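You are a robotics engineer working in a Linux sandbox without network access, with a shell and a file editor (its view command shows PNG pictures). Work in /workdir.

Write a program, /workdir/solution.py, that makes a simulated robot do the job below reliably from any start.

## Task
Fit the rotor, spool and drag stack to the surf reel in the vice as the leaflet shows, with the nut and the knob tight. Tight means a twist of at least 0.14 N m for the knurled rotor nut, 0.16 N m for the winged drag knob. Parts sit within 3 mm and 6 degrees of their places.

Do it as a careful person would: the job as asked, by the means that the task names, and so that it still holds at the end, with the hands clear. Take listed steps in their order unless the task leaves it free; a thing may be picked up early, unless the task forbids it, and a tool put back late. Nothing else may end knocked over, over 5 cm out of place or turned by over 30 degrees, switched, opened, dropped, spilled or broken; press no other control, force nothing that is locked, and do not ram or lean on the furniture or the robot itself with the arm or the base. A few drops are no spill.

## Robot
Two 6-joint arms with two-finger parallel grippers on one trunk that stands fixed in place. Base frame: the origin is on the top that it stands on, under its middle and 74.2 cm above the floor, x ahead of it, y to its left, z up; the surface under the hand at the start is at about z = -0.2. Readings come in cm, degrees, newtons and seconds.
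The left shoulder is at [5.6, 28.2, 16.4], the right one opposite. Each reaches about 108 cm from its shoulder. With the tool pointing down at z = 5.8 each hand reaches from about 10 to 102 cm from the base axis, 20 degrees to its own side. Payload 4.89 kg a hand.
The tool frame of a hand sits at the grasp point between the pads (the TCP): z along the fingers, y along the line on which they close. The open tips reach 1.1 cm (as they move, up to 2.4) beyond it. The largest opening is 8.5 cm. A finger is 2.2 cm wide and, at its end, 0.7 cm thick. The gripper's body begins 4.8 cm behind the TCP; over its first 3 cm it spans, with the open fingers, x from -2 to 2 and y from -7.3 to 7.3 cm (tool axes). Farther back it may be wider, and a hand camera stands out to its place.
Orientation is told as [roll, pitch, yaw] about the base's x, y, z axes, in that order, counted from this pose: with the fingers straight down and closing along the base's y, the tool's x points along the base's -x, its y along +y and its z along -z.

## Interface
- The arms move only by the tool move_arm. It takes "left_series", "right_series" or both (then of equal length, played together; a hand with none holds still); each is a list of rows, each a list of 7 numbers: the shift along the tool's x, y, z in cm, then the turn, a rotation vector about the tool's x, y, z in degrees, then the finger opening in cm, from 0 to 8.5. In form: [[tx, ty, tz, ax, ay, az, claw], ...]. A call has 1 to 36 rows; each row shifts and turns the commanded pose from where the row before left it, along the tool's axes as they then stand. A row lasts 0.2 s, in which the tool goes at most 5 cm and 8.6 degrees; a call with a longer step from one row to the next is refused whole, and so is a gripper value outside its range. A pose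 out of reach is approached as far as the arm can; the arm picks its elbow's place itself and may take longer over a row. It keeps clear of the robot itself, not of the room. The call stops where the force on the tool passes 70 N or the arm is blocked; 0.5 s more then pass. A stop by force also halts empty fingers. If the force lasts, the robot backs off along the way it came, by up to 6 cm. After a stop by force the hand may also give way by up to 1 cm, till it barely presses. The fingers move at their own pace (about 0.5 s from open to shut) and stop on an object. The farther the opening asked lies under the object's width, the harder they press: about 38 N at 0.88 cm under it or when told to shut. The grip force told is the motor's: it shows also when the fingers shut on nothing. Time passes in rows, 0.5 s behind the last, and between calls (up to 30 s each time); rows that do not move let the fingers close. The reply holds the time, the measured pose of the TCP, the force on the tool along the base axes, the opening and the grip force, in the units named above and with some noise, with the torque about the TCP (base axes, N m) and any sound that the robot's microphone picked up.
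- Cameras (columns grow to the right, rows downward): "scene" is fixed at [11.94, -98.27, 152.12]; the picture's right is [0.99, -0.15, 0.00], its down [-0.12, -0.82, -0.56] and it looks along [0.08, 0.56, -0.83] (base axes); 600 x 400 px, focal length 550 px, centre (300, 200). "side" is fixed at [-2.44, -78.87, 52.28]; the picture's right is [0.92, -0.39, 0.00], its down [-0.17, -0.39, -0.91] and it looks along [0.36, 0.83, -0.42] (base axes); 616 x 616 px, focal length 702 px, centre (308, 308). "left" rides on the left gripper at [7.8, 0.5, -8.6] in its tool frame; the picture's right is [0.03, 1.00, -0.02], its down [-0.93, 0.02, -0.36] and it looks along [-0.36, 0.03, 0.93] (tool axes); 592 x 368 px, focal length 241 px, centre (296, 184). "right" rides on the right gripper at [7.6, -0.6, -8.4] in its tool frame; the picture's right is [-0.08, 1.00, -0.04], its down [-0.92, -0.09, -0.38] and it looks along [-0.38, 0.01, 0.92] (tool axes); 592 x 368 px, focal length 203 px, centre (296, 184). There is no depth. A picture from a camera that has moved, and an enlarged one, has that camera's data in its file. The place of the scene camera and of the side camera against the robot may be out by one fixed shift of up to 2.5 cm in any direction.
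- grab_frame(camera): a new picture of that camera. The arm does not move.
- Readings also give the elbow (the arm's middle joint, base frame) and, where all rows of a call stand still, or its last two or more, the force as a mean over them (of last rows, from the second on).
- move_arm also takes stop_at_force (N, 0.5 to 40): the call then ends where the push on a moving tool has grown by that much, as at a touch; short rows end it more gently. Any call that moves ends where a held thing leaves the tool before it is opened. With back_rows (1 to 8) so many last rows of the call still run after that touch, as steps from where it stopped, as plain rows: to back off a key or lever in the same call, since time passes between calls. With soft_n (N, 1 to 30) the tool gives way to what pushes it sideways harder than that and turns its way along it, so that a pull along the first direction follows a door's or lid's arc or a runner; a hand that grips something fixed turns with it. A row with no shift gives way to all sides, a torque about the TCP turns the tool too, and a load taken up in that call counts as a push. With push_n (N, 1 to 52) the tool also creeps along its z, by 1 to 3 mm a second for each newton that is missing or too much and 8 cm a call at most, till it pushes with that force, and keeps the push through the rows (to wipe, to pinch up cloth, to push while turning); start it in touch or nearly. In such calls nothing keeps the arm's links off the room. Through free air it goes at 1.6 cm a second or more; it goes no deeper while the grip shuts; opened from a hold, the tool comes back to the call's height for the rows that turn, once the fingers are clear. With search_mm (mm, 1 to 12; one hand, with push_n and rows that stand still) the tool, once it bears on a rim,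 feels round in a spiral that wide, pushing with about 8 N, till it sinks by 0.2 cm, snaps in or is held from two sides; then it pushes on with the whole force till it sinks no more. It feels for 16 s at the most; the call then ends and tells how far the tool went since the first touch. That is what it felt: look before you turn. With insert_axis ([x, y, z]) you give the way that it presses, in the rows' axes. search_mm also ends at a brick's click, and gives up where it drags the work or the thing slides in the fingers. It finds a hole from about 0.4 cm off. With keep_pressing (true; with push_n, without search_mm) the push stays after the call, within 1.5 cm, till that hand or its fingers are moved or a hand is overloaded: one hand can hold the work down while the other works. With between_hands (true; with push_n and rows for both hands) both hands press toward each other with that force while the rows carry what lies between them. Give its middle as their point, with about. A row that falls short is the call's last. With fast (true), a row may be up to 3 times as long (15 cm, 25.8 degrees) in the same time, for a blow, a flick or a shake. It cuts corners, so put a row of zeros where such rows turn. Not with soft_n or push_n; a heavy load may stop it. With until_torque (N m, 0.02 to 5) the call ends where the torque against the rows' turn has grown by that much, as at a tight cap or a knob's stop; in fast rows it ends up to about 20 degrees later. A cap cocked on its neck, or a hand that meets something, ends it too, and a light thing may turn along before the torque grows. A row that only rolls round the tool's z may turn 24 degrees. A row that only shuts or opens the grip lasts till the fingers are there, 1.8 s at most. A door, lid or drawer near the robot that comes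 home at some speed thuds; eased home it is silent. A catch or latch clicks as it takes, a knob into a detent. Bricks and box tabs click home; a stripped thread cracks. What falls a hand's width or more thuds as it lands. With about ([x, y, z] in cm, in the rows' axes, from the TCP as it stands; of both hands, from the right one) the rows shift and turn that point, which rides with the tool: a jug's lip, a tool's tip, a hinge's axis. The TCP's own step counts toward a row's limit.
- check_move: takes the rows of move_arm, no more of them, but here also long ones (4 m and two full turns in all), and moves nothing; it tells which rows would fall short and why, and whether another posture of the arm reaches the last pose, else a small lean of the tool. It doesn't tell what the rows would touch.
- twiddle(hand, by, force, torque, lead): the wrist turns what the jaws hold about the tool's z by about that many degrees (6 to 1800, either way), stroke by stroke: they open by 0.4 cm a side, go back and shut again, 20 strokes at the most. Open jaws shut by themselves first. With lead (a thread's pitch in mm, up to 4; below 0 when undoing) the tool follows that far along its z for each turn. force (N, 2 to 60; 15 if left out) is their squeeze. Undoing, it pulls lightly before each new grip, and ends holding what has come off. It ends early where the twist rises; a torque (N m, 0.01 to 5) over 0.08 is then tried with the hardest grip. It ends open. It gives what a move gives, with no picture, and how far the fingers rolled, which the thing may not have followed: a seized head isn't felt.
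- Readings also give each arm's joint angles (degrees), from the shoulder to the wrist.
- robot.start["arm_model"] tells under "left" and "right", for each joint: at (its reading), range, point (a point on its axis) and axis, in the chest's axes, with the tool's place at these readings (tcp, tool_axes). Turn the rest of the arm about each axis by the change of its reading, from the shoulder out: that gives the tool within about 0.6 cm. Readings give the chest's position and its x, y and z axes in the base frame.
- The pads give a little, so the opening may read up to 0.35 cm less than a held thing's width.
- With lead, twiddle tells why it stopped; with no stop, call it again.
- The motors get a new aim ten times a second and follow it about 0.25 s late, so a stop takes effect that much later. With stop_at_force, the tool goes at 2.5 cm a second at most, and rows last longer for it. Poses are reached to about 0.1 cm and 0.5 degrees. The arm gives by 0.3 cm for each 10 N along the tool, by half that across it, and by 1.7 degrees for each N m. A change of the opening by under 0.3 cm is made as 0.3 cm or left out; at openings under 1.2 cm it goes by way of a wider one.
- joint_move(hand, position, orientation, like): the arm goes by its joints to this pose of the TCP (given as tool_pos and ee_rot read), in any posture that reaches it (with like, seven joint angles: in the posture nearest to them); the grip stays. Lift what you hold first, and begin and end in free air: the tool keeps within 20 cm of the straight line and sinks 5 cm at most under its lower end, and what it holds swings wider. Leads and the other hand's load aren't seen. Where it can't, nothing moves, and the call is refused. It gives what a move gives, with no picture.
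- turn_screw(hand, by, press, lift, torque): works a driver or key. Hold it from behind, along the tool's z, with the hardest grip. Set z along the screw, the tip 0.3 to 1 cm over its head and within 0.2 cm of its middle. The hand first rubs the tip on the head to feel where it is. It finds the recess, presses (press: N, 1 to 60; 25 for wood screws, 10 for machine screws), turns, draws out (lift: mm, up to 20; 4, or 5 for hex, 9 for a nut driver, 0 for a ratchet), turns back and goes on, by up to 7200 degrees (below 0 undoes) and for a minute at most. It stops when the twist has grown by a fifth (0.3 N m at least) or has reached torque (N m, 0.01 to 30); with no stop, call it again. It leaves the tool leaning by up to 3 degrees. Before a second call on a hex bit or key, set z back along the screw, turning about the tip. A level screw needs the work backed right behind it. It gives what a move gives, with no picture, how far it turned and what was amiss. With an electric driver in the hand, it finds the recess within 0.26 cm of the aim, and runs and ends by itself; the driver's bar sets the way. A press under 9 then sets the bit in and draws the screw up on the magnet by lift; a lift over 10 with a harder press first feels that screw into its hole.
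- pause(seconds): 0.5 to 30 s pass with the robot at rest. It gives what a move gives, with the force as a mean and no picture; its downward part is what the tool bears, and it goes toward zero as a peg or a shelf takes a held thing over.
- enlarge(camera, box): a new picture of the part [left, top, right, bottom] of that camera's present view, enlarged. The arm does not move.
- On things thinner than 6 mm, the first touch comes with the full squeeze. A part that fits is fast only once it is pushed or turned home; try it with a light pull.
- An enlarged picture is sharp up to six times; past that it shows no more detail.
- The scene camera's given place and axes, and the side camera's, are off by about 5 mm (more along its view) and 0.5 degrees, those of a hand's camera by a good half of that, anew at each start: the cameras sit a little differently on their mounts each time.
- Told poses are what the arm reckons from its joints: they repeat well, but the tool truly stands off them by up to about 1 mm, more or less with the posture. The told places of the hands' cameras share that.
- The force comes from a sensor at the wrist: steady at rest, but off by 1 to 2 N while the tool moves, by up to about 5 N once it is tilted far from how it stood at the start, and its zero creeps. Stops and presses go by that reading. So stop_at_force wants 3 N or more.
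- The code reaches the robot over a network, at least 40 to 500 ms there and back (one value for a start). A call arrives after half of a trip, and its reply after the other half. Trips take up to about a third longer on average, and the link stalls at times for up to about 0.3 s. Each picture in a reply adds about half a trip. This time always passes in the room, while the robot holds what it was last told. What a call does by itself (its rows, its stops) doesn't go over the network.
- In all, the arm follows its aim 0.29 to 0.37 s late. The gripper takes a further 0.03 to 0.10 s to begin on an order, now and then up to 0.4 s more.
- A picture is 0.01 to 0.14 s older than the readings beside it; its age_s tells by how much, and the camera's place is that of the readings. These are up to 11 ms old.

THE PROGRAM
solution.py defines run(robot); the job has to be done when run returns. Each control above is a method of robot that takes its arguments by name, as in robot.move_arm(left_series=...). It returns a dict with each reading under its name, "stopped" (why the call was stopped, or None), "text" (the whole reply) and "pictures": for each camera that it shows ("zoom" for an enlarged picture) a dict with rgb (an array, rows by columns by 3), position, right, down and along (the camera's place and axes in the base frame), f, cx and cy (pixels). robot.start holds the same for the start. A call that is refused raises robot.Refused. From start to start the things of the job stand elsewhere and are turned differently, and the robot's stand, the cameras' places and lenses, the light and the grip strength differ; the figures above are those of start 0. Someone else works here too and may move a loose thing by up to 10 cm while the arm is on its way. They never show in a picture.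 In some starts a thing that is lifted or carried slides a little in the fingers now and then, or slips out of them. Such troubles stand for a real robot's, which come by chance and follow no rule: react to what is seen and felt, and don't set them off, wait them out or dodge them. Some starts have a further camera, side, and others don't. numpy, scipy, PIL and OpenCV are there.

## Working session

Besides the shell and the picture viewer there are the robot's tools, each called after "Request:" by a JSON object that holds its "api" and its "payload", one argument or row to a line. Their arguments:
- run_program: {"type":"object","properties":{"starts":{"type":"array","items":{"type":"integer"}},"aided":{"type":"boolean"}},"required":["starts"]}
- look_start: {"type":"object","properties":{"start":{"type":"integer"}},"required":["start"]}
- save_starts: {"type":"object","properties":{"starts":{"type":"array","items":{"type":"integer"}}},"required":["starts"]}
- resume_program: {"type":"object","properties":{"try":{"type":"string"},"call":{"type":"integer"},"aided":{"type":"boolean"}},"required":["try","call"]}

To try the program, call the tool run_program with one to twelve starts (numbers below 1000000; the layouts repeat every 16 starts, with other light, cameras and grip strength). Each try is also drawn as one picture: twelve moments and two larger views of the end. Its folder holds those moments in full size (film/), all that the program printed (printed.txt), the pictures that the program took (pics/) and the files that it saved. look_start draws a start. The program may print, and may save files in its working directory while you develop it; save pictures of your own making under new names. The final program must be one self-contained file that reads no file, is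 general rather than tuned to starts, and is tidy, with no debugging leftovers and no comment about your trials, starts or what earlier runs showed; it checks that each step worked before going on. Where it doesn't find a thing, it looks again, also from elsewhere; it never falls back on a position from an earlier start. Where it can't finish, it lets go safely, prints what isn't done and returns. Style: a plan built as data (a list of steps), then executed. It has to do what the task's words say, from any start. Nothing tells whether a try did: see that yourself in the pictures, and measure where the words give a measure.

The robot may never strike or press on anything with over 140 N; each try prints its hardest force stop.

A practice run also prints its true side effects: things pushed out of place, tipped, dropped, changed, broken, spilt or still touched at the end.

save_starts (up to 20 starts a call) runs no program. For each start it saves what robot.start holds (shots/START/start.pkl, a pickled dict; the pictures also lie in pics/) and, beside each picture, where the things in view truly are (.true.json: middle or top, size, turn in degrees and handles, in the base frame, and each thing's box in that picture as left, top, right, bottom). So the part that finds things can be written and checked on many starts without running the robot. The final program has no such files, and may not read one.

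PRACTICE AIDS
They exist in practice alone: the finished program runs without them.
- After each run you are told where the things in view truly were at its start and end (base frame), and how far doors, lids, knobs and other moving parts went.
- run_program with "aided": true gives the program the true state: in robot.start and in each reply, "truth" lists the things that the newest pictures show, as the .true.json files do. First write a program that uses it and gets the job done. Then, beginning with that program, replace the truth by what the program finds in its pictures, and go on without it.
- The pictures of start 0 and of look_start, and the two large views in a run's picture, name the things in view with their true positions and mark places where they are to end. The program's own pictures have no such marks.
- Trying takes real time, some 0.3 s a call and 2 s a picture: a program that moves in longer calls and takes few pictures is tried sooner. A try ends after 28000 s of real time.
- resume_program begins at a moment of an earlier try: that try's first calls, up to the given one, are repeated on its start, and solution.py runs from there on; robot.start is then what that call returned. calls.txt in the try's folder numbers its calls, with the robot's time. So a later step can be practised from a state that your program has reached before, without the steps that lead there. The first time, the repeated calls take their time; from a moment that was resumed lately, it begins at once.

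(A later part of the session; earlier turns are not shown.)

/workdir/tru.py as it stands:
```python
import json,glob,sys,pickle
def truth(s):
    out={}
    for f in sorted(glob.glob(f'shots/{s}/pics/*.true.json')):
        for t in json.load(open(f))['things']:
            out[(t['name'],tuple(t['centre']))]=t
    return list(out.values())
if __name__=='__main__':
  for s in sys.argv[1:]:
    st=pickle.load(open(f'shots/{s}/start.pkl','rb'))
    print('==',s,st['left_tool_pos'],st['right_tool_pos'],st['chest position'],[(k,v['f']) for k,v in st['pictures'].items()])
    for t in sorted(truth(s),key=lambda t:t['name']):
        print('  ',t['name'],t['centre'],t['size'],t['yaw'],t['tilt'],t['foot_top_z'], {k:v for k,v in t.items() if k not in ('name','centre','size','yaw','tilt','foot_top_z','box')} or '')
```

```bash
cd /workdir && python3 tru.py 5 9 10; python3 -c "
from PIL import Image
W=Image.new('RGB',(616*3,616+400))
for j,i in enumerate([5,9,10]):
    W.paste(Image.open(f'shots/{i}/pics/000_side.png').resize((616,616)),(616*j,0))
    W.paste(Image.open(f'shots/{i}/pics/000_scene.png'),(616*j,616))
W.save('m.png')
import pickle
s=pickle.load(open('shots/9/start.pkl','rb'))
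print(s['text']); print(s['arm_model'])
"
```

```text
== 5 [30.83, 78.21, 40.08] [38.61, 3.96, 36.24] [-0.01, -0.01, 16.4] [('scene', 549.5), ('right', 232.8), ('left', 204.1), ('side', 814.9)]
   bronze drag disc [32.0, 40.4, 0.9] [3.3, 3.3, 0.2] -60.0 0 [0.8, 0.9] 
   carbon drag disc [39.0, 41.7, 0.9] [3.3, 3.3, 0.2] -83.0 0 [0.8, 0.9] 
   carbon drag disc [30.9, 46.9, 0.9] [3.3, 3.3, 0.2] -79.0 0 [0.8, 0.9] 
   carbon drag disc [29.6, 53.5, 0.9] [3.3, 3.3, 0.2] 92.0 0 [0.8, 0.9] 
   click wheel [15.0, 30.9, -0.4] [2.2, 2.2, 0.8] -125.0 0 [-0.8, 0.0] 
   clutch hood [38.8, -0.9, 0.9] [3.8, 3.8, 1.9] 151.0 0 [0.0, 1.8] 
   knurled rotor nut [29.0, 60.9, -0.1] [2.2, 2.2, 1.4] 129.0 0 [-0.8, 0.6] 
   leaflet [54.3, 24.0, 12.4] [42.0, 19.3, 26.5] -91.0 0 [-0.8, 25.7] 
   pinion bearing [22.6, 14.8, 0.8] [2.2, 2.2, 0.8] -94.0 0 [0.4, 1.2] 
   pressure plate [36.4, 54.9, 1.1] [3.3, 3.3, 0.6] 106.0 0 [0.8, 1.4] 
   roller clutch [44.5, -9.4, 0.0] [2.8, 2.8, 1.6] 143.0 0 [-0.8, 0.8] 
   steel drag disc [37.7, 48.3, 0.9] [3.3, 3.3, 0.2] 96.0 0 [0.8, 0.9] 
   surf reel rotor [9.4, 20.8, 2.1] [8.7, 6.9, 5.8] 60.0 0 [-0.8, 5.0] 
   surf reel spool [28.5, -1.5, 2.2] [6.1, 6.1, 4.4] -120.0 0 [0.0, 4.3] 
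   white parts board [29.4, 6.5, 0.0] [22.0, 20.3, 1.6] -94.0 0 [-0.8, 0.8] 
   winged drag knob [21.7, 23.7, 0.3] [4.2, 4.2, 2.3] 164.0 0 [-0.8, 1.5] 
== 9 [33.98, 28.37, 5.6] [37.08, -29.01, 12.93] [1.79, 0.07, 16.33] [('scene', 537.5), ('right', 216.8), ('left', 246.2), ('side', 846.2)]
   bronze drag disc [34.9, 36.7, 1.6] [3.3, 3.3, 0.2] -179.0 0 [1.5, 1.6] 
   carbon drag disc [39.7, 28.3, 1.6] [3.3, 3.3, 0.2] -4.0 0 [1.5, 1.6] 
   carbon drag disc [33.2, 29.9, 1.6] [3.3, 3.3, 0.2] -7.0 0 [1.5, 1.6] 
   carbon drag disc [26.8, 31.5, 1.6] [3.3, 3.3, 0.2] -9.0 0 [1.5, 1.6] 
   click wheel [46.1, 27.4, 0.3] [2.2, 2.2, 0.8] 0.0 0 [-0.1, 0.7] 
   clutch hood [77.6, 2.7, 0.8] [3.8, 3.8, 1.9] -153.0 0 [-0.1, 1.7] 
   knurled rotor nut [57.1, 4.2, 0.6] [2.2, 2.2, 1.4] -11.0 0 [-0.1, 1.3] 
   leaflet [56.8, 56.8, 13.1] [42.0, 19.3, 26.5] -8.0 0 [-0.1, 26.4] 
   pinion bearing [70.4, 16.3, 1.5] [2.2, 2.2, 0.8] -15.0 0 [1.1, 1.9] 
   pressure plate [28.4, 38.3, 1.8] [3.3, 3.3, 0.6] 168.0 0 [1.5, 2.1] 
   roller clutch [52.0, 16.6, 0.7] [2.8, 2.8, 1.6] -88.0 0 [-0.1, 1.5] 
   steel drag disc [41.4, 35.1, 1.6] [3.3, 3.3, 0.2] 161.0 0 [1.5, 1.6] 
   surf reel rotor [84.0, 27.2, 3.6] [8.7, 6.9, 5.8] -85.0 0 [0.7, 6.5] 
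   surf reel spool [92.5, 32.2, 2.1] [6.1, 6.1, 4.4] -113.0 0 [-0.1, 4.2] 
   white parts board [33.3, 30.3, 0.9] [20.0, 20.3, 2.0] -14.0 0 [-0.1, 1.8] 
   winged drag knob [26.3, 0.8, 1.0] [4.2, 4.2, 2.3] -87.0 0 [-0.1, 2.2] 
== 10 [44.21, 48.6, 33.33] [38.33, 6.32, 33.62] [-0.01, 0.02, 16.41] [('scene', 506.1), ('right', 213.0), ('left', 210.7), ('side', 846.2)]
   bronze drag disc [27.5, 29.1, 1.3] [3.3, 3.3, 0.2] -76.0 0 [1.2, 1.3] 
   carbon drag disc [26.5, 35.7, 1.3] [3.3, 3.3, 0.2] 107.0 0 [1.2, 1.3] 
   carbon drag disc [35.5, 23.5, 1.3] [3.3, 3.3, 0.2] 93.0 0 [1.2, 1.3] 
   carbon drag disc [34.5, 30.1, 1.3] [3.3, 3.3, 0.2] 121.0 0 [1.2, 1.3] 
   click wheel [35.6, 12.9, 0.0] [2.2, 2.2, 0.8] -83.0 0 [-0.4, 0.4] 
   clutch hood [6.6, -14.6, 0.5] [3.8, 3.8, 1.9] -29.0 0 [-0.4, 1.4] 
   knurled rotor nut [14.9, 1.3, 0.3] [2.2, 2.2, 1.4] 109.0 0 [-0.4, 1.0] 
   leaflet [56.9, 9.3, 12.8] [42.0, 19.3, 26.5] -85.0 0 [-0.4, 26.1] 
   pinion bearing [23.1, -12.7, 0.8] [2.2, 2.2, 0.8] 178.0 0 [0.4, 1.2] 
   pressure plate [33.5, 36.8, 1.5] [3.3, 3.3, 0.6] 89.0 0 [1.2, 1.8] 
   roller clutch [21.9, 0.6, 0.4] [2.8, 2.8, 1.6] 17.0 0 [-0.4, 1.2] 
   steel drag disc [28.5, 22.5, 1.3] [3.3, 3.3, 0.2] 80.0 0 [1.2, 1.3] 
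   surf reel rotor [9.6, 13.0, 2.5] [8.7, 6.9, 5.8] -131.0 0 [-0.4, 5.4] 
   surf reel spool [41.8, -20.4, 2.6] [6.1, 6.1, 4.4] 96.0 0 [0.4, 4.7] 
   white parts board [32.7, -16.0, 0.4] [22.0, 20.3, 1.6] -74.0 0 [-0.4, 1.2] 
   winged drag knob [11.7, 24.0, 0.7] [4.2, 4.2, 2.3] -92.0 0 [-0.4, 1.9] 
clock: 0.0
left_tool_pos: [33.98, 28.37, 5.6]
left_ee_rot: [-1.8, 22.3, 0.1]
left_force: [0.0, 0.0, 0.0]
left_moment: [0.0, 0.0, 0.0]
left_grip_width: 8.51
left_grasp_force: 0.1
left_joint angles: [-0.7, -10.9, 0.0, 136.1, 109.1, 89.0, -0.2]
left_elbow: [-1.31, 41.12, 58.19]
right_tool_pos: [37.08, -29.01, 12.93]
right_ee_rot: [-0.7, 6.9, -1.2]
right_force: [0.0, 0.0, 0.0]
right_moment: [0.0, 0.0, 0.0]
right_grip_width: 8.51
right_grasp_force: 0.1
right_joint angles: [-0.8, -23.0, 0.0, 135.1, 111.3, 89.9, 0.2]
right_elbow: [-10.12, -41.1, 55.61]
chest position: [1.79, 0.07, 16.33]
chest axes: [[0.9943, -0.0037, -0.1069], [0.0024, 0.9999, -0.0122], [0.1069, 0.0119, 0.9942]]
{'left': {'at': [-0.73, -10.88, 0.0, 136.12, 109.1, 88.99, -0.17], 'range': [[-170.0, 170.0], [-95.0, 112.0], [0.0, 0.0], [2.0, 164.0], [-66.0, 273.0], [-170.0, 170.0], [-175.0, 175.0]], 'point': [[4.69, 41.86, 1.13], [4.88, 28.06, 0.98], [4.88, 28.06, 0.98], [-7.74, 40.54, 41.75], [26.51, 41.23, 22.69], [26.69, 28.53, 22.56], [34.8, 28.59, 10.97]], 'axis': [[0.1069, 0.0122, -0.9942], [-0.014, 0.9998, 0.0108], [0.0, 0.0, 0.0], [-0.014, 0.9998, 0.0108], [0.014, -0.9998, -0.0108], [0.9847, 0.0156, -0.1736], [0.1735, 0.0094, 0.9848]], 'slides': [False, False, False, False, False, False, False], 'tcp': [32.33, 28.46, -3.02], 'tool_axes': [[-0.9847, -0.0126, 0.1736], [-0.014, 0.9999, -0.007], [-0.1735, -0.0094, -0.9848]]}, 'right': {'at': [-0.76, -23.0, 0.0, 135.09, 111.33, 89.92, 0.17], 'range': [[-170.0, 170.0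], [-95.0, 112.0], [0.0, 0.0], [2.0, 164.0], [-66.0, 273.0], [-170.0, 170.0], [-175.0, 175.0]], 'point': [[4.8, -42.14, 0.1], [4.96, -28.34, 0.29], [4.96, -28.34, 0.29], [-15.88, -41.69, 37.24], [21.8, -42.0, 26.45], [21.95, -29.3, 26.62], [32.85, -29.29, 17.6]], 'axis': [[-0.1069, -0.0122, 0.9942], [0.0119, 0.9998, 0.0136], [0.0, 0.0, 0.0], [0.0119, 0.9998, 0.0136], [-0.0119, -0.9998, -0.0136], [-0.9955, 0.0131, -0.0935], [0.0937, 0.0138, -0.9955]], 'slides': [False, False, False, False, False, False, False], 'tcp': [34.18, -29.1, 3.46], 'tool_axes': [[-0.9955, 0.0161, -0.0934], [0.0148, 0.9998, 0.0153], [0.0937, 0.0138, -0.9955]]}}
```

View /workdir/m.png

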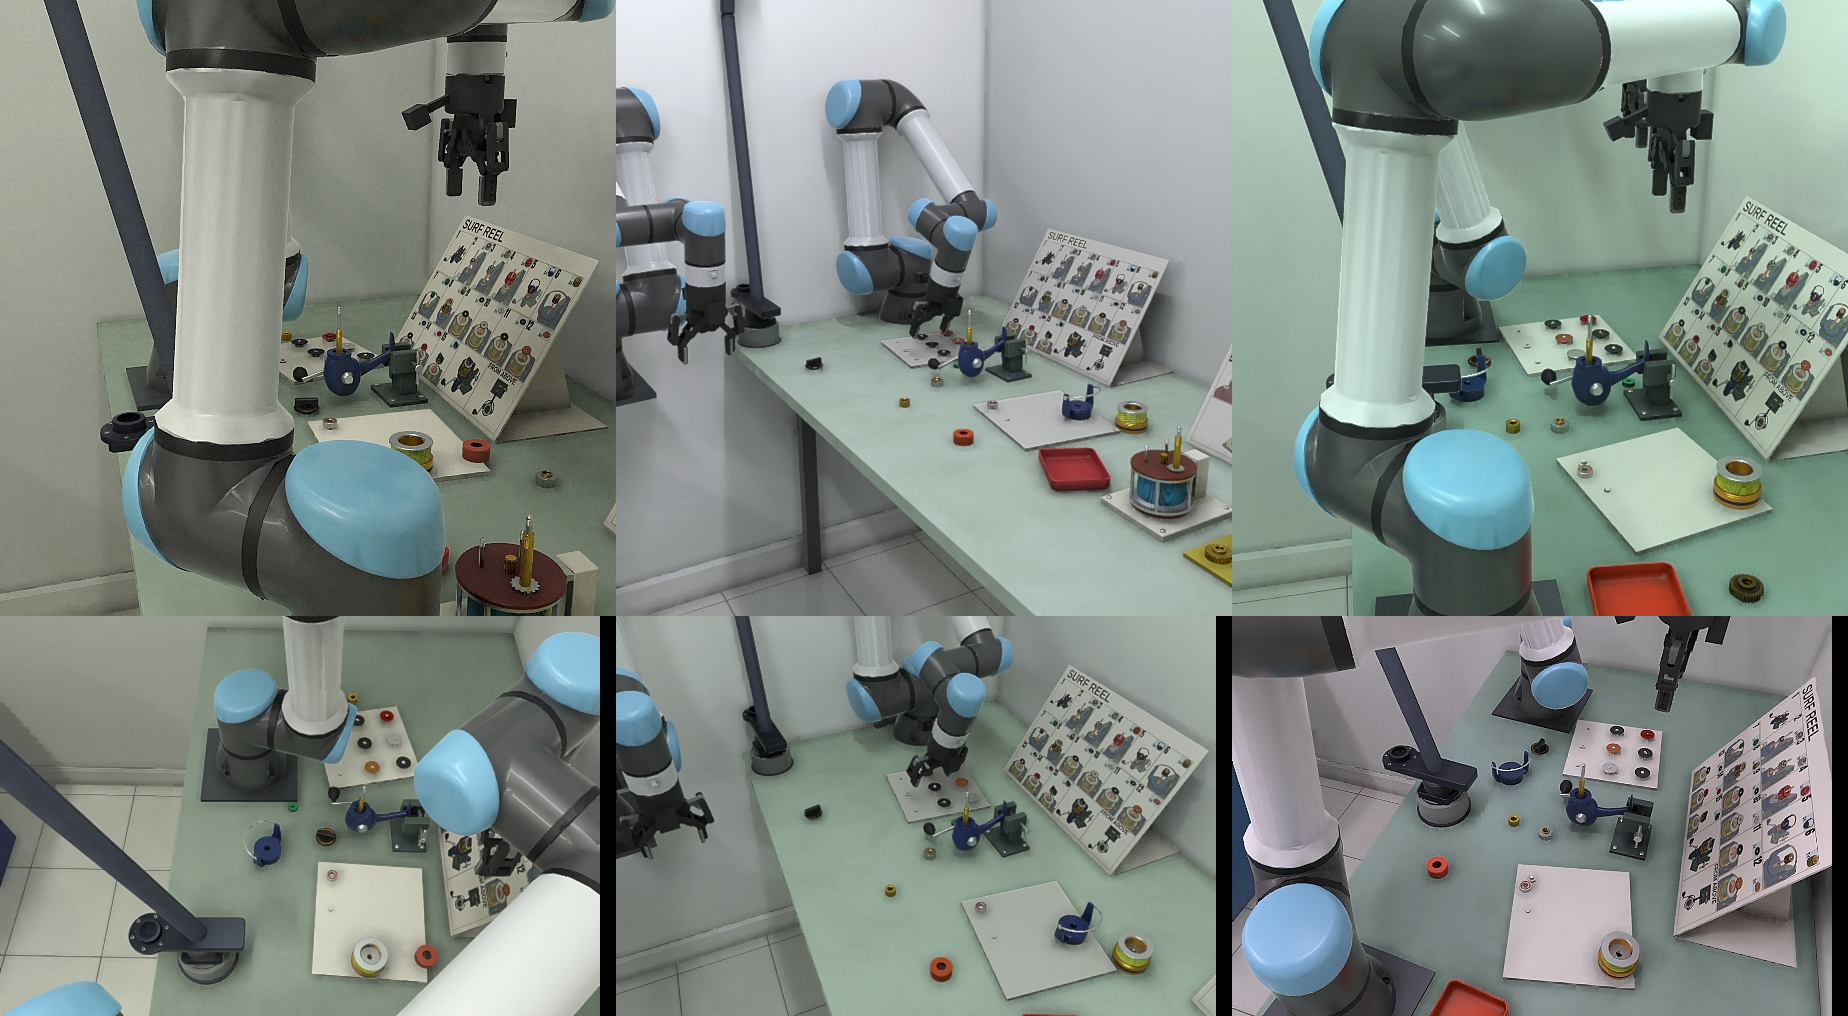

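Request:
{"api": "save_starts", "payload": {
  "starts": [16,17,18,19,20,21,22,23,24,25,26,27,28,29,30,31,41,57,1001,50005]
}}

```text
shots/16: start.pkl, pics/000_scene.true.json, pics/000_right.true.json, pics/000_left.true.json, pics/000_side.true.json
shots/17: start.pkl, pics/000_scene.true.json, pics/000_right.true.json, pics/000_left.true.json, pics/000_side.true.json
shots/18: start.pkl, pics/000_scene.true.json, pics/000_right.true.json, pics/000_left.true.json, pics/000_side.true.json
shots/19: start.pkl, pics/000_scene.true.json, pics/000_right.true.json, pics/000_left.true.json, pics/000_side.true.json
shots/20: start.pkl, pics/000_scene.true.json, pics/000_right.true.json, pics/000_left.true.json, pics/000_side.true.json
shots/21: start.pkl, pics/000_scene.true.json, pics/000_right.true.json, pics/000_left.true.json, pics/000_side.true.json
shots/22: start.pkl, pics/000_scene.true.json, pics/000_right.true.json, pics/000_left.true.json, pics/000_side.true.json
shots/23: start.pkl, pics/000_scene.true.json, pics/000_right.true.json, pics/000_left.true.json, pics/000_side.true.json
shots/24: start.pkl, pics/000_scene.true.json, pics/000_right.true.json, pics/000_left.true.json, pics/000_side.true.json
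shots/25: start.pkl, pics/000_scene.true.json, pics/000_right.true.json, pics/000_left.true.json, pics/000_side.true.json
shots/26: start.pkl, pics/000_scene.true.json, pics/000_right.true.json, pics/000_left.true.json, pics/000_side.true.json
shots/27: start.pkl, pics/000_scene.true.json, pics/000_right.true.json, pics/000_left.true.json, pics/000_side.true.json
shots/28: start.pkl, pics/000_scene.true.json, pics/000_right.true.json, pics/000_left.true.json, pics/000_side.true.json
shots/29: start.pkl, pics/000_scene.true.json, pics/000_right.true.json, pics/000_left.true.json, pics/000_side.true.json
shots/30: start.pkl, pics/000_scene.true.json, pics/000_right.true.json, pics/000_left.true.json, pics/000_side.true.json
shots/31: start.pkl, pics/000_scene.true.json, pics/000_right.true.json, pics/000_left.true.json, pics/000_side.true.json
shots/41: start.pkl, pics/000_scene.true.json, pics/000_right.true.json, pics/000_left.true.json, pics/000_side.true.json
shots/57: start.pkl, pics/000_scene.true.json, pics/000_right.true.json, pics/000_left.true.json, pics/000_side.true.json
shots/1001: start.pkl, pics/000_scene.true.json, pics/000_right.true.json, pics/000_left.true.json, pics/000_side.true.json
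shots/50005: start.pkl, pics/000_scene.true.json, pics/000_right.true.json, pics/000_left.true.json, pics/000_side.true.json
```

Request:
{"api": "look_start", "payload": {
  "start": 4
}}

```text
clock: 0.0
left_tool_pos: [52.44, 19.96, 34.83]
left_ee_rot: [0.0, 0.0, 0.0]
left_force: [0.0, 0.0, 0.0]
left_moment: [0.0, 0.0, 0.0]
left_grip_width: 8.51
left_grasp_force: 0.1
left_joint angles: [10.3, 0.6, 0.0, 89.2, 89.8, 90.0, 10.3]
left_elbow: [6.3, 41.21, 58.9]
right_tool_pos: [53.09, -18.0, 39.28]
right_ee_rot: [0.0, -0.1, 0.1]
right_force: [0.0, 0.0, 0.0]
right_moment: [0.0, 0.0, 0.0]
right_grip_width: 8.51
right_grasp_force: 0.0
right_joint angles: [12.3, 2.9, 0.0, 80.3, 83.3, 90.0, 12.3]
right_elbow: [8.0, -40.88, 58.8]
chest position: [0.02, 0.02, 16.4]
chest axes: [[1.0, 0.0, 0.0], [0.0, 1.0, 0.0], [0.0, 0.0, 1.0]]
pictures: runs/003_start4/pics/000_scene.png, runs/003_start4/pics/000_right.png, runs/003_start4/pics/000_left.png, runs/003_start4/pics/000_side.png
```

```bash
cd /workdir; ls; python3 tru.py 16 25 21 1001 | cut -c1-130
```

```text
m.png
pics
runs
shots
start0
tab.py
tru.py
== 16 [49.91, 25.61, 39.58] [59.04, -24.71, 34.96] [-0.01, -0.01, 16.39] [('scene', 478.9), ('right', 196.4), ('left', 199.3), ('s
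   bronze drag disc [26.7, 26.8, 1.0] [3.3, 3.3, 0.2] 98.0 0 [0.9, 1.0] 
   carbon drag disc [29.8, 13.8, 1.0] [3.3, 3.3, 0.2] -92.0 0 [0.9, 1.0] 
   carbon drag disc [35.1, 21.8, 1.0] [3.3, 3.3, 0.2] -87.0 0 [0.9, 1.0] 
   carbon drag disc [36.6, 15.3, 1.0] [3.3, 3.3, 0.2] 118.0 0 [0.9, 1.0] 
   click wheel [43.8, 10.5, -0.3] [2.2, 2.2, 0.8] 13.0 0 [-0.7, 0.1] 
   clutch hood [37.7, -36.6, 0.2] [3.8, 3.8, 1.9] -1.0 0 [-0.7, 1.1] 
   knurled rotor nut [26.6, -4.6, 0.0] [2.2, 2.2, 1.4] 18.0 0 [-0.7, 0.7] 
   leaflet [60.1, 1.0, 12.5] [42.0, 19.3, 26.5] -81.0 0 [-0.7, 25.8] 
   pinion bearing [23.6, -10.8, 0.5] [2.2, 2.2, 0.8] -33.0 0 [0.1, 0.9] 
   pressure plate [33.6, 28.4, 1.2] [3.3, 3.3, 0.6] -63.0 0 [0.9, 1.5] 
   roller clutch [33.2, -3.6, 0.1] [2.8, 2.8, 1.6] -152.0 0 [-0.7, 0.9] 
   steel drag disc [28.2, 20.2, 1.0] [3.3, 3.3, 0.2] 109.0 0 [0.9, 1.0] 
   surf reel rotor [39.2, -17.1, 3.0] [8.7, 6.9, 5.8] 160.0 0 [0.1, 5.9] 
   surf reel spool [25.3, -20.1, 2.3] [6.1, 6.1, 4.4] -43.0 0 [0.1, 4.4] 
   white parts board [31.6, -20.3, 0.1] [22.0, 20.3, 1.6] -85.0 0 [-0.7, 0.9] 
   winged drag knob [36.9, 38.9, 0.4] [4.2, 4.2, 2.3] -111.0 0 [-0.7, 1.6] 
== 25 [28.3, 38.22, 30.51] [38.08, 7.55, 36.28] [0.01, 0.0, 16.4] [('scene', 308.1), ('right', 232.5), ('left', 216.6), ('side', 6
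   bronze drag disc [48.6, 54.3, 0.8] [3.3, 3.3, 0.2] 91.0 0 [0.7, 0.8] 
   carbon drag disc [40.2, 49.5, 0.8] [3.3, 3.3, 0.2] -94.0 0 [0.7, 0.8] 
   carbon drag disc [41.7, 56.0, 0.8] [3.3, 3.3, 0.2] -97.0 0 [0.7, 0.8] 
   carbon drag disc [43.4, 62.4, 0.8] [3.3, 3.3, 0.2] -99.0 0 [0.7, 0.8] 
   click wheel [39.2, 43.1, -0.5] [2.2, 2.2, 0.8] -90.0 0 [-0.9, -0.1] 
   clutch hood [14.5, 11.6, 0.0] [3.8, 3.8, 1.9] 117.0 0 [-0.9, 0.9] 
   knurled rotor nut [16.0, 32.1, -0.2] [2.2, 2.2, 1.4] -101.0 0 [-0.9, 0.5] 
   pinion bearing [28.2, 18.9, 0.7] [2.2, 2.2, 0.8] -105.0 0 [0.3, 1.1] 
   pressure plate [50.2, 60.8, 1.0] [3.3, 3.3, 0.6] 78.0 0 [0.7, 1.3] 
   roller clutch [28.4, 37.2, -0.1] [2.8, 2.8, 1.6] -178.0 0 [-0.9, 0.7] 
   steel drag disc [47.0, 47.8, 0.8] [3.3, 3.3, 0.2] 71.0 0 [0.7, 0.8] 
   surf reel rotor [39.0, 5.2, 2.8] [8.7, 6.9, 5.8] -175.0 0 [-0.1, 5.7] 
   surf reel spool [44.0, -3.3, 1.2] [6.1, 6.1, 4.4] 157.0 0 [-0.9, 3.4] 
   white parts board [33.2, 9.4, -0.1] [22.0, 20.3, 1.6] -105.0 0 [-0.9, 0.7] 
   white parts board [42.1, 55.9, 0.0] [20.0, 20.3, 2.0] -104.0 0 [-0.9, 1.0] 
   winged drag knob [12.7, 62.9, 0.2] [4.2, 4.2, 2.3] -177.0 0 [-0.9, 1.4] 
== 21 [37.35, 48.07, 38.53] [38.13, 7.5, 36.02] [0.01, 0.01, 16.4] [('scene', 549.5), ('right', 236.2), ('left', 219.2), ('side', 
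   bronze drag disc [32.0, 40.4, 1.6] [3.3, 3.3, 0.2] -60.0 0 [1.5, 1.7] 
   carbon drag disc [39.0, 41.7, 1.6] [3.3, 3.3, 0.2] -83.0 0 [1.5, 1.7] 
   carbon drag disc [30.8, 46.9, 1.6] [3.3, 3.3, 0.2] -79.0 0 [1.5, 1.7] 
   carbon drag disc [29.6, 53.5, 1.6] [3.3, 3.3, 0.2] 92.0 0 [1.5, 1.7] 
   click wheel [15.0, 30.9, 0.3] [2.2, 2.2, 0.8] -125.0 0 [-0.1, 0.7] 
   clutch hood [38.8, -0.9, 1.7] [3.8, 3.8, 1.9] 152.0 0 [0.7, 2.6] 
   knurled rotor nut [28.9, 60.9, 0.6] [2.2, 2.2, 1.4] 130.0 0 [-0.1, 1.3] 
   leaflet [54.2, 24.0, 13.2] [42.0, 19.3, 26.5] -91.0 0 [-0.1, 26.5] 
   pinion bearing [22.6, 14.8, 1.5] [2.2, 2.2, 0.8] -94.0 0 [1.1, 1.9] 
   pressure plate [36.4, 54.9, 1.8] [3.3, 3.3, 0.6] 106.0 0 [1.5, 2.1] 
   roller clutch [44.6, -9.4, 0.7] [2.8, 2.8, 1.6] 143.0 0 [-0.1, 1.5] 
   steel drag disc [37.6, 48.3, 1.6] [3.3, 3.3, 0.2] 96.0 0 [1.5, 1.7] 
   surf reel rotor [9.4, 20.8, 2.8] [8.7, 6.9, 5.8] 60.0 0 [-0.1, 5.8] 
   surf reel spool [28.5, -1.5, 2.9] [6.1, 6.1, 4.4] -120.0 0 [0.7, 5.1] 
   white parts board [29.4, 6.5, 0.7] [22.0, 20.3, 1.6] -94.0 0 [-0.1, 1.5] 
   winged drag knob [21.7, 23.7, 1.1] [4.2, 4.2, 2.3] 164.0 0 [-0.1, 2.2] 
== 1001 [38.79, 40.44, 41.47] [38.75, 2.99, 38.45] [0.01, -0.0, 16.39] [('scene', 487.0), ('right', 244.3), ('left', 240.6), ('sid
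   bronze drag disc [48.6, 54.3, 1.3] [3.3, 3.3, 0.2] 91.0 0 [1.2, 1.4] 
   carbon drag disc [40.2, 49.5, 1.3] [3.3, 3.3, 0.2] -94.0 0 [1.2, 1.4] 
   carbon drag disc [41.7, 56.0, 1.3] [3.3, 3.3, 0.2] -97.0 0 [1.2, 1.4] 
   carbon drag disc [43.4, 62.4, 1.3] [3.3, 3.3, 0.2] -99.0 0 [1.2, 1.4] 
   click wheel [39.2, 43.1, 0.0] [2.2, 2.2, 0.8] -90.0 0 [-0.4, 0.4] 
   clutch hood [14.5, 11.6, 0.6] [3.8, 3.8, 1.9] 117.0 0 [-0.4, 1.5] 
   knurled rotor nut [16.0, 32.1, 0.3] [2.2, 2.2, 1.4] -101.0 0 [-0.4, 1.0] 
   leaflet [65.6, 34.6, 12.9] [42.0, 19.3, 26.5] -99.0 0 [-0.4, 26.2] 
   pinion bearing [28.2, 18.9, 1.2] [2.2, 2.2, 0.8] -105.0 0 [0.8, 1.6] 
   pressure plate [50.2, 60.8, 1.5] [3.3, 3.3, 0.6] 78.0 0 [1.2, 1.8] 
   roller clutch [28.4, 37.2, 0.4] [2.8, 2.8, 1.6] -178.0 0 [-0.4, 1.2] 
   steel drag disc [47.0, 47.8, 1.3] [3.3, 3.3, 0.2] 71.0 0 [1.2, 1.4] 
   surf reel rotor [39.0, 5.2, 3.4] [8.7, 6.9, 5.8] -175.0 0 [0.4, 6.3] 
   surf reel spool [44.0, -3.3, 1.8] [6.1, 6.1, 4.4] 157.0 0 [-0.4, 4.0] 
   white parts board [33.2, 9.4, 0.4] [22.0, 20.3, 1.6] -105.0 0 [-0.4, 1.2] 
   winged drag knob [12.7, 62.9, 0.8] [4.2, 4.2, 2.3] -177.0 0 [-0.4, 1.9] 
```

```bash
cd /workdir && cat > tab2.py <<'E'
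from tru import truth
import os,pickle,sys
ss=sorted(map(int,os.listdir('shots')),key=lambda s:(s%16,s))
cur=None
for s in ss:
    if s%16!=cur: print(); cur=s%16; print(cur,end=': ')
    t=[t for t in truth(s) if t['name']=='pressure plate']
    print(s, [round(v) for v in t[0]['centre'][:2]] if t else None,end='; ')
E
python3 tab2.py
```

```text
0: 0 [34, 28]; 16 [34, 28]; 
1: 1 [39, 32]; 17 [39, 32]; 
2: 2 [39, 30]; 18 [39, 30]; 
3: 3 [38, 28]; 19 [38, 28]; 
4: 4 [31, 28]; 20 [31, 28]; 
5: 5 [36, 55]; 21 [36, 55]; 50005 [36, 55]; 
6: 6 [30, 27]; 22 [30, 27]; 
7: 7 [36, 26]; 23 [36, 26]; 
8: 8 [36, 28]; 24 [36, 28]; 
9: 9 [28, 38]; 25 [50, 61]; 41 [50, 61]; 57 [50, 61]; 1001 [50, 61]; 
10: 10 [34, 37]; 26 [34, 37]; 
11: 11 [39, 26]; 27 [40, 46]; 
12: 12 [38, 25]; 28 [38, 25]; 
13: 13 [40, 33]; 29 [40, 33]; 
14: 14 [42, 29]; 30 [42, 29]; 
15: 15 [36, 26]; 31 [36, 26]; 
```

```bash
cd /workdir && cat > solution.py <<'E'
def run(robot):
    import numpy as np
    r=None
    for box in ([250,50,400,150],[370,70,520,190],[235,110,385,210],[350,130,500,230],[235,155,385,255],[330,170,480,270],[280,240,430,390],[110,240,280,400],[380,250,560,440]):
        r=robot.enlarge(camera='side',box=box)
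    print({k:v for k,v in r.items() if k!='pictures'})
    print({k:{a:(b if a!='rgb' else b.shape) for a,b in v.items()} for k,v in r['pictures'].items()})
    r=robot.grab_frame(camera='left')
    print(r.keys(), r['pictures'].keys())
    r=robot.move_arm(left_series=[[0,0,-1,0,0,0,8.5]])
    print(r['text'], r['pictures'].keys())
    r=robot.check_move(left_series=[[0,0,-100,0,0,0,8.5]])
    print(r)
    print(dir(robot))
E
```

```text
(no output)
```

Request:
{"api": "run_program", "payload": {
  "starts": [4]
}}

```text
start 4: the program ran to its end; ended at 2 s after 12 calls; force stops 0; side effects: none; picture: runs/004_start4/film.png
truly, at the start (base frame, cm): pinion bearing middle [25.7, -15.7, 0.9], turned 153.0 degrees; roller clutch middle [15.1, -2.7, 0.5], turned -168.0 degrees; clutch hood middle [47.2, -26.9, 0.6], turned 70.0 degrees; surf reel rotor middle [43.7, -15.7, 2.9], turned -74.0 degrees; click wheel middle [45.3, 0.2, 0.1], turned 178.0 degrees; surf reel spool middle [30.3, -33.8, 2.7], turned 97.0 degrees; carbon drag disc middle [24.0, 14.6, 1.4], turned 74.0 degrees; steel drag disc middle [24.4, 27.9, 1.4], turned 81.0 degrees; carbon drag disc middle [31.2, 21.1, 1.4], turned -91.0 degrees; bronze drag disc middle [24.2, 21.3, 1.4], turned -93.0 degrees; carbon drag disc middle [31.0, 14.3, 1.4], turned 85.0 degrees; pressure plate middle [31.4, 27.9, 1.6], turned -82.0 degrees; knurled rotor nut middle [44.8, 5.8, 0.4], turned -128.0 degrees; winged drag knob middle [21.9, 0.7, 0.9], turned 31.0 degrees; leaflet middle [59.6, 2.8, 13.0], turned -92.0 degrees; white parts board middle [24.5, 21.3, 0.7], turned -92.0 degrees
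truly, at the end (base frame, cm): pinion bearing middle [25.7, -15.7, 0.9], turned 153.0 degrees; roller clutch middle [15.1, -2.7, 0.5], turned -168.0 degrees; clutch hood middle [47.2, -26.9, 0.6], turned 70.0 degrees; surf reel rotor middle [43.7, -15.7, 2.9], turned -74.0 degrees; click wheel middle [45.3, 0.2, 0.1], turned 178.0 degrees; surf reel spool middle [30.3, -33.8, 2.7], turned 97.0 degrees; carbon drag disc middle [24.0, 14.6, 1.4], turned 74.0 degrees; steel drag disc middle [24.4, 27.9, 1.4], turned 81.0 degrees; carbon drag disc middle [31.2, 21.1, 1.4], turned -91.0 degrees; bronze drag disc middle [24.2, 21.3, 1.4], turned -93.0 degrees; carbon drag disc middle [31.0, 14.3, 1.4], turned 85.0 degrees; pressure plate middle [31.4, 27.9, 1.6], turned -82.0 degrees; knurled rotor nut middle [44.8, 5.8, 0.4], turned -128.0 degrees; winged drag knob middle [21.9, 0.7, 0.9], turned 31.0 degrees; leaflet middle [59.6, 2.8, 13.0], turned -92.0 degrees
{'stopped': None, 'text': '3.24 times; it has an f, cx and cy of its own', '3.24 times; it has an f, cx and cy of its own': ''}
{'zoom': {'position': array([  3.72,  -8.13, 100.81]), 'right': array([ 0.353 , -0.9356,  0.    ]), 'down': array([-0.8892, -0.3355, -0.3111]), 'along': array([ 0.2911,  0.1098, -0.9504]), 'f': 2053.8, 'cx': -217.2, 'cy': 188.0, 'age_s': 0.039, 'rgb': (616, 616, 3)}}
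dict_keys(['stopped', 'text', 'taken', 'pictures']) dict_keys(['left'])
clock: 2.3
left_tool_pos: [52.44, 19.95, 35.85]
left_ee_rot: [0.0, 0.0, 0.0]
left_force: [0.7, 0.1, -0.8]
left_moment: [-0.02, 0.1, -0.01]
left_grip_width: 8.51
left_grasp_force: 0.0
left_joint angles: [10.3, 0.6, 0.0, 87.7, 88.3, 90.0, 10.3]
left_elbow: [6.3, 41.21, 58.9]
right_tool_pos: [53.09, -18.0, 39.28]
right_ee_rot: [0.0, -0.1, 0.1]
right_force: [0.2, 0.0, -0.1]
right_moment: [0.01, 0.03, 0.01]
right_grip_width: 8.51
right_grasp_force: 0.1
right_joint angles: [12.3, 2.9, 0.0, 80.3, 83.3, 90.0, 12.3]
right_elbow: [8.0, -40.88, 58.8]
left joints allow a turn about the tool's z of: [180.0, -160.0]
chest position: [0.02, 0.02, 16.4]
chest axes: [[1.0, 0.0, 0.0], [0.0, 1.0, 0.0], [0.0, 0.0, 1.0]] dict_keys([])
{'stopped': None, 'text': 'left hand would fall short: row 1 (row 1: joint 3 at its end (1 is at the shoulder); short by 72.1 cm and 0.0 degrees; no clear posture reaches the last pose from here)', 'left hand would fall short': 'row 1 (row 1: joint 3 at its end (1 is at the shoulder); short by 72.1 cm and 0.0 degrees; no clear posture reaches the last pose from here)', 'pictures': {}}
['Refused', '__class__', '__copy__', '__deepcopy__', '__delattr__', '__dict__', '__dir__', '__doc__', '__eq__', '__firstlineno__', '__format__', '__ge__', '__getattr__', '__getattribute__', '__getstate__', '__gt__', '__hash__', '__init__', '__init_subclass__', '__le__', '__lt__', '__module__', '__ne__', '__new__', '__reduce__', '__reduce_ex__', '__repr__', '__setattr__', '__sizeof__', '__static_attributes__', '__str__', '__subclasshook__', '__weakref__', '_answer', '_n', 'start']
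```

```bash
cd /workdir && ls runs/004_start4 runs/004_start4/pics; cat runs/004_start4/calls.txt; cat > mont.py <<'E'
import sys
from PIL import Image
def mont(files,cols,out='m.png',w=None):
    ims=[Image.open(f).convert('RGB') if isinstance(f,str) else Image.fromarray(f) for f in files]
    if w: ims=[i.resize((w,int(i.height*w/i.width)),Image.LANCZOS) for i in ims]
    W=max(i.width for i in ims);H=max(i.height for i in ims)
    rows=(len(ims)+cols-1)//cols
    M=Image.new('RGB',(W*cols,H*rows))
    for k,i in enumerate(ims): M.paste(i,(W*(k%cols),H*(k//cols)))
    M.save(out)
if __name__=='__main__':
    mont(sys.argv[3:],int(sys.argv[1]),w=int(sys.argv[2]) or None)
E
python3 mont.py 3 0 $(ls runs/004_start4/pics/*zoom*.png | head -6)
```

```text
runs/004_start4:
calls.txt
film
film.png
pics
printed.txt
solution.py

runs/004_start4/pics:
000_left.json
000_left.png
000_right.json
000_right.png
000_scene.json
000_scene.png
000_side.json
000_side.png
001_zoom.json
001_zoom.png
002_zoom.json
002_zoom.png
003_zoom.json
003_zoom.png
004_zoom.json
004_zoom.png
005_zoom.json
005_zoom.png
006_zoom.json
006_zoom.png
007_zoom.json
007_zoom.png
008_zoom.json
008_zoom.png
009_zoom.json
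009_zoom.png
010_left.json
010_left.png
1 0.1 s enlarge
2 0.2 s enlarge
3 0.3 s enlarge
4 0.5 s enlarge
5 0.6 s enlarge
6 0.7 s enlarge
7 0.8 s enlarge
8 1.0 s enlarge
9 1.1 s enlarge
10 1.2 s grab_frame
11 2.3 s move_arm
12 2.4 s check_move
```

View /workdir/m.png

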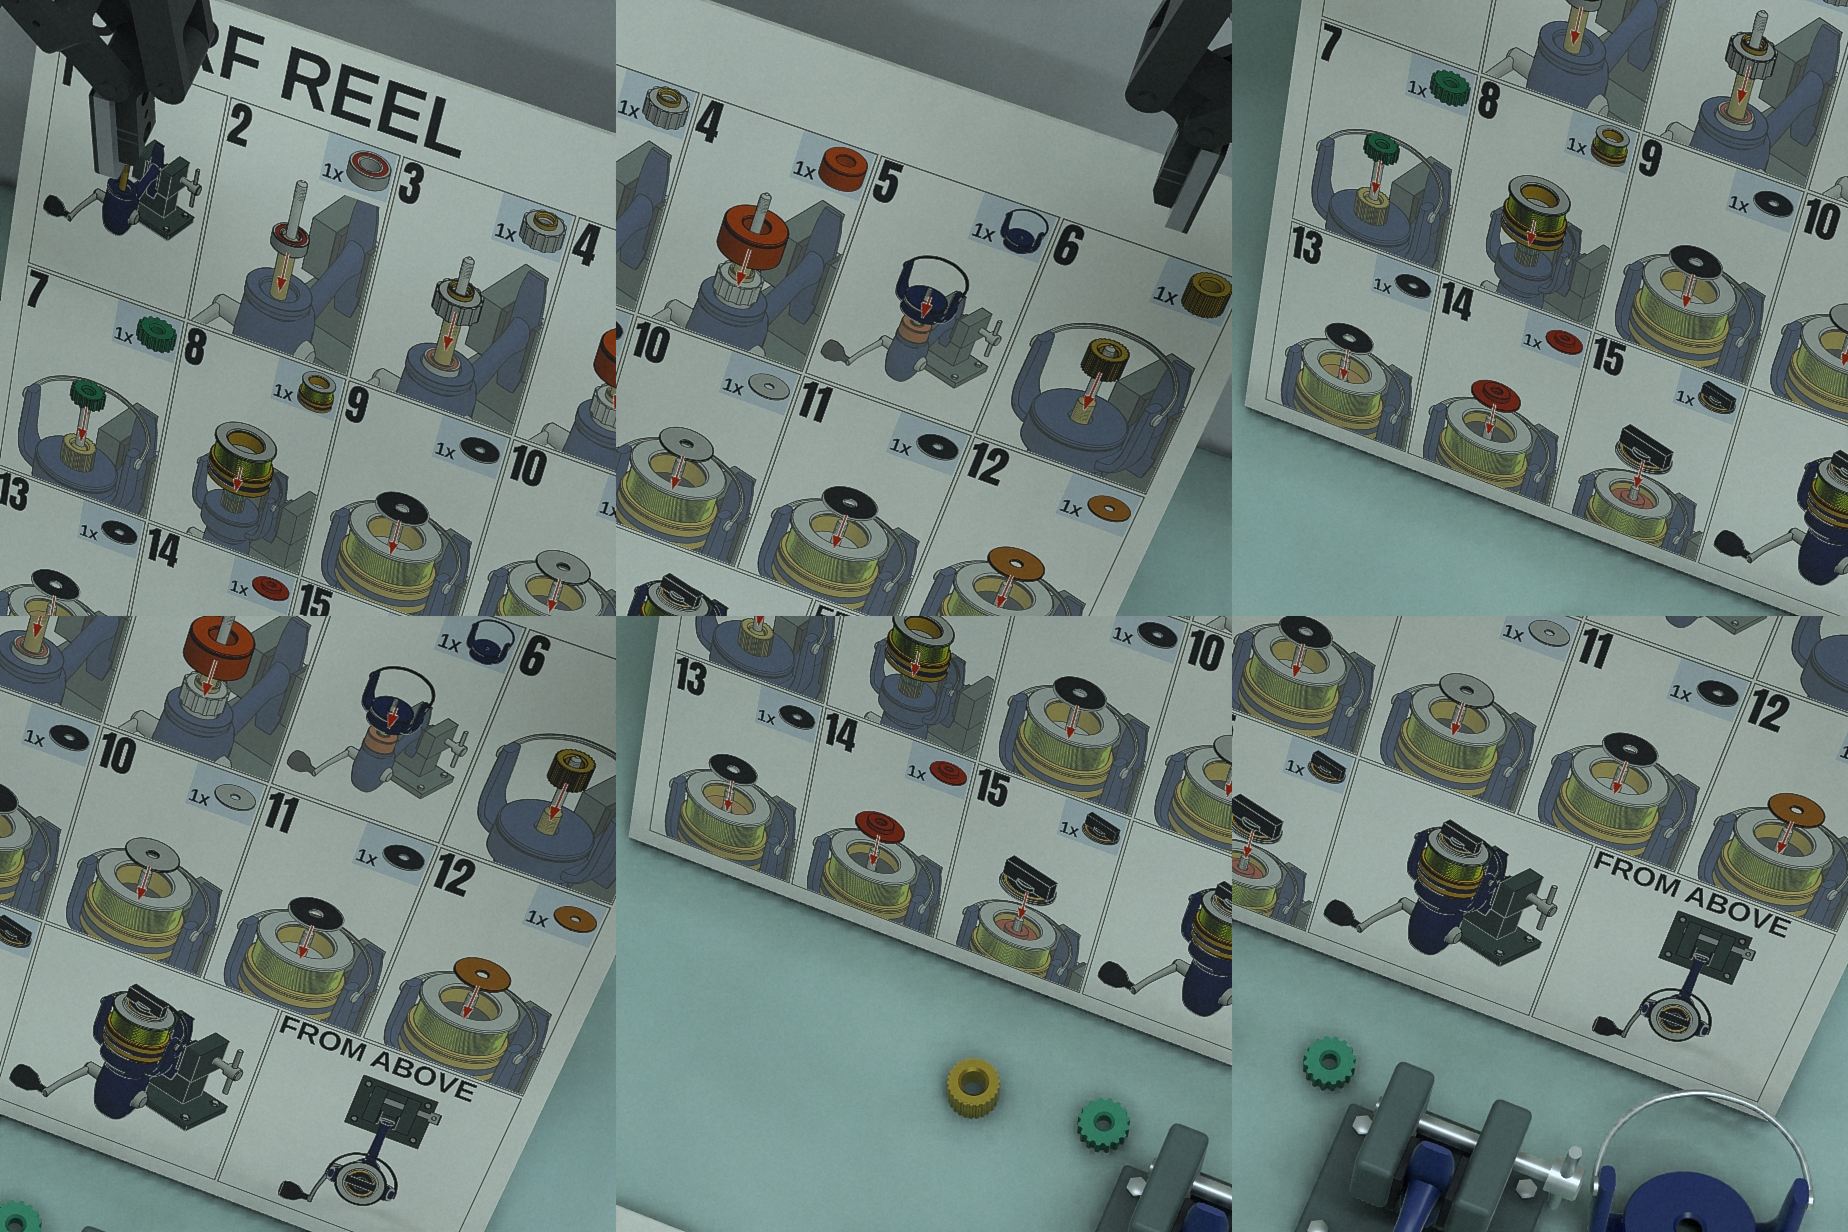

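```bash
cd /workdir
cat > base.py <<'E'
import numpy as np, pickle
from scipy.spatial.transform import Rotation as Rot
R0=np.diag([-1.,1,-1])
def rot(rpy): return Rot.from_euler('xyz',rpy,degrees=True).as_matrix()@R0
def rpy(R): return Rot.from_matrix(R@R0.T).as_euler('xyz',degrees=True)
class Arm:
    def __init__(s,robot,side):
        s.r=robot;s.side=side;s.last=robot.start;s.claw=min(8.5,robot.start[side+'_grip_width']);s.sync()
    def meas(s): return np.array(s.last[s.side+'_tool_pos']),rot(s.last[s.side+'_ee_rot'])
    def sync(s): s.p,s.R=s.meas()
    def rows(s,p,R,claw,step=4.5,ang=8):
        p=np.array(p,float)
        rv=Rot.from_matrix(s.R.T@R).as_rotvec(degrees=True)
        n=int(max(1,np.ceil(np.linalg.norm(p-s.p)/step),np.ceil(np.linalg.norm(rv)/ang)))
        out=[];Rk=s.R
        for k in range(n):
            out.append([*map(float,Rk.T@(p-s.p)/n),*map(float,rv/n),float(claw)])
            Rk=Rk@Rot.from_rotvec(rv/n,degrees=True).as_matrix()
        return out
    def go(s,p=None,R=None,claw=None,step=4.5,extra=0,**kw):
        p=s.p if p is None else np.array(p,float);R=s.R if R is None else R
        if claw is not None:s.claw=claw
        rows=s.rows(p,R,s.claw,step)+[[0,0,0,0,0,0,float(s.claw)]]*extra
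        for i in range(0,len(rows),36):
            s.last=s.r.move_arm(**{s.side+'_series':rows[i:i+36]},**kw)
            if s.last['stopped']:
                print('STOP',s.last['stopped']);s.sync();return s.last
        s.p,s.R=p,R
        return s.last
    def st(s,tag=''):
        L=s.last;h=s.side
        print(tag,'t',L['clock'],'cmd',s.p.round(2),'pos',L[h+'_tool_pos'],L[h+'_ee_rot'],'F',L[h+'_force'],'M',L[h+'_moment'],'w',L[h+'_grip_width'],L[h+'_grasp_force'])
    def frame(s): return s.r.grab_frame(camera=s.side)['pictures'][s.side]
def proj(c,P):
    d=np.asarray(P,float)-c['position'];z=d@c['along']
    return np.stack([c['cx']+c['f']*(d@c['right'])/z,c['cy']+c['f']*(d@c['down'])/z],-1)
def zoom(robot,name,c,P,half):
    u=proj(c,P);z=(np.array(P)-c['position'])@c['along'];H,W=c['rgb'].shape[:2]
    h=min(max(half*c['f']/z,H/12),H/2);w=h*W/H
    u=np.clip(u,[w,h],[W-w,H-h])
    return robot.enlarge(camera=name,box=[int(round(v)) for v in (u[0]-w,u[1]-h,u[0]+w,u[1]+h)])['pictures']['zoom']
E
cat > e1.py <<'E'
def run(robot):
    T={t['name']:t for t in robot.start['truth']['things']} if isinstance(robot.start['truth'],dict) else {t['name']:t for t in robot.start['truth']}
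    print(robot.start['truth'])
    L=Arm(robot,'left');Rr=Arm(robot,'right')
    pics={}
    L.go([35,30,35])
    def see(a,name,P,yaw=0,half=2.5,h=5):
        P=np.array(P,float)
        a.go([a.p[0],a.p[1],28]);a.go([P[0],P[1],28],rot([0,0,yaw]));a.go(P+[0,0,h]);a.st(name)
        c=a.frame();pics[name]=(c,zoom(robot,a.side,c,P,half),a.meas())
    Rr.go([40,-18,39])
    see(Rr,'rotor',T['surf reel rotor']['centre'],half=6,h=9)
    see(Rr,'hood',T['clutch hood']['centre'],h=8)
    see(Rr,'spool',T['surf reel spool']['centre'],half=4.5,h=7)
    see(Rr,'bearing',T['pinion bearing']['centre'],half=2)
    see(Rr,'clutch',T['roller clutch']['centre'],yaw=90,half=2)
    Rr.go([Rr.p[0],Rr.p[1],28]);Rr.go([35,-30,30],rot([0,0,0]))
    see(L,'steel',T['steel drag disc']['centre'])
    see(L,'plate',T['pressure plate']['centre'])
    see(L,'bronze',T['bronze drag disc']['centre'],h=8)
    see(L,'knob',T['winged drag knob']['centre'],h=20,half=3)
    pickle.dump(pics,open('pics.pkl','wb'))
E
cat base.py e1.py > solution.py
```

```text
(no output)
```

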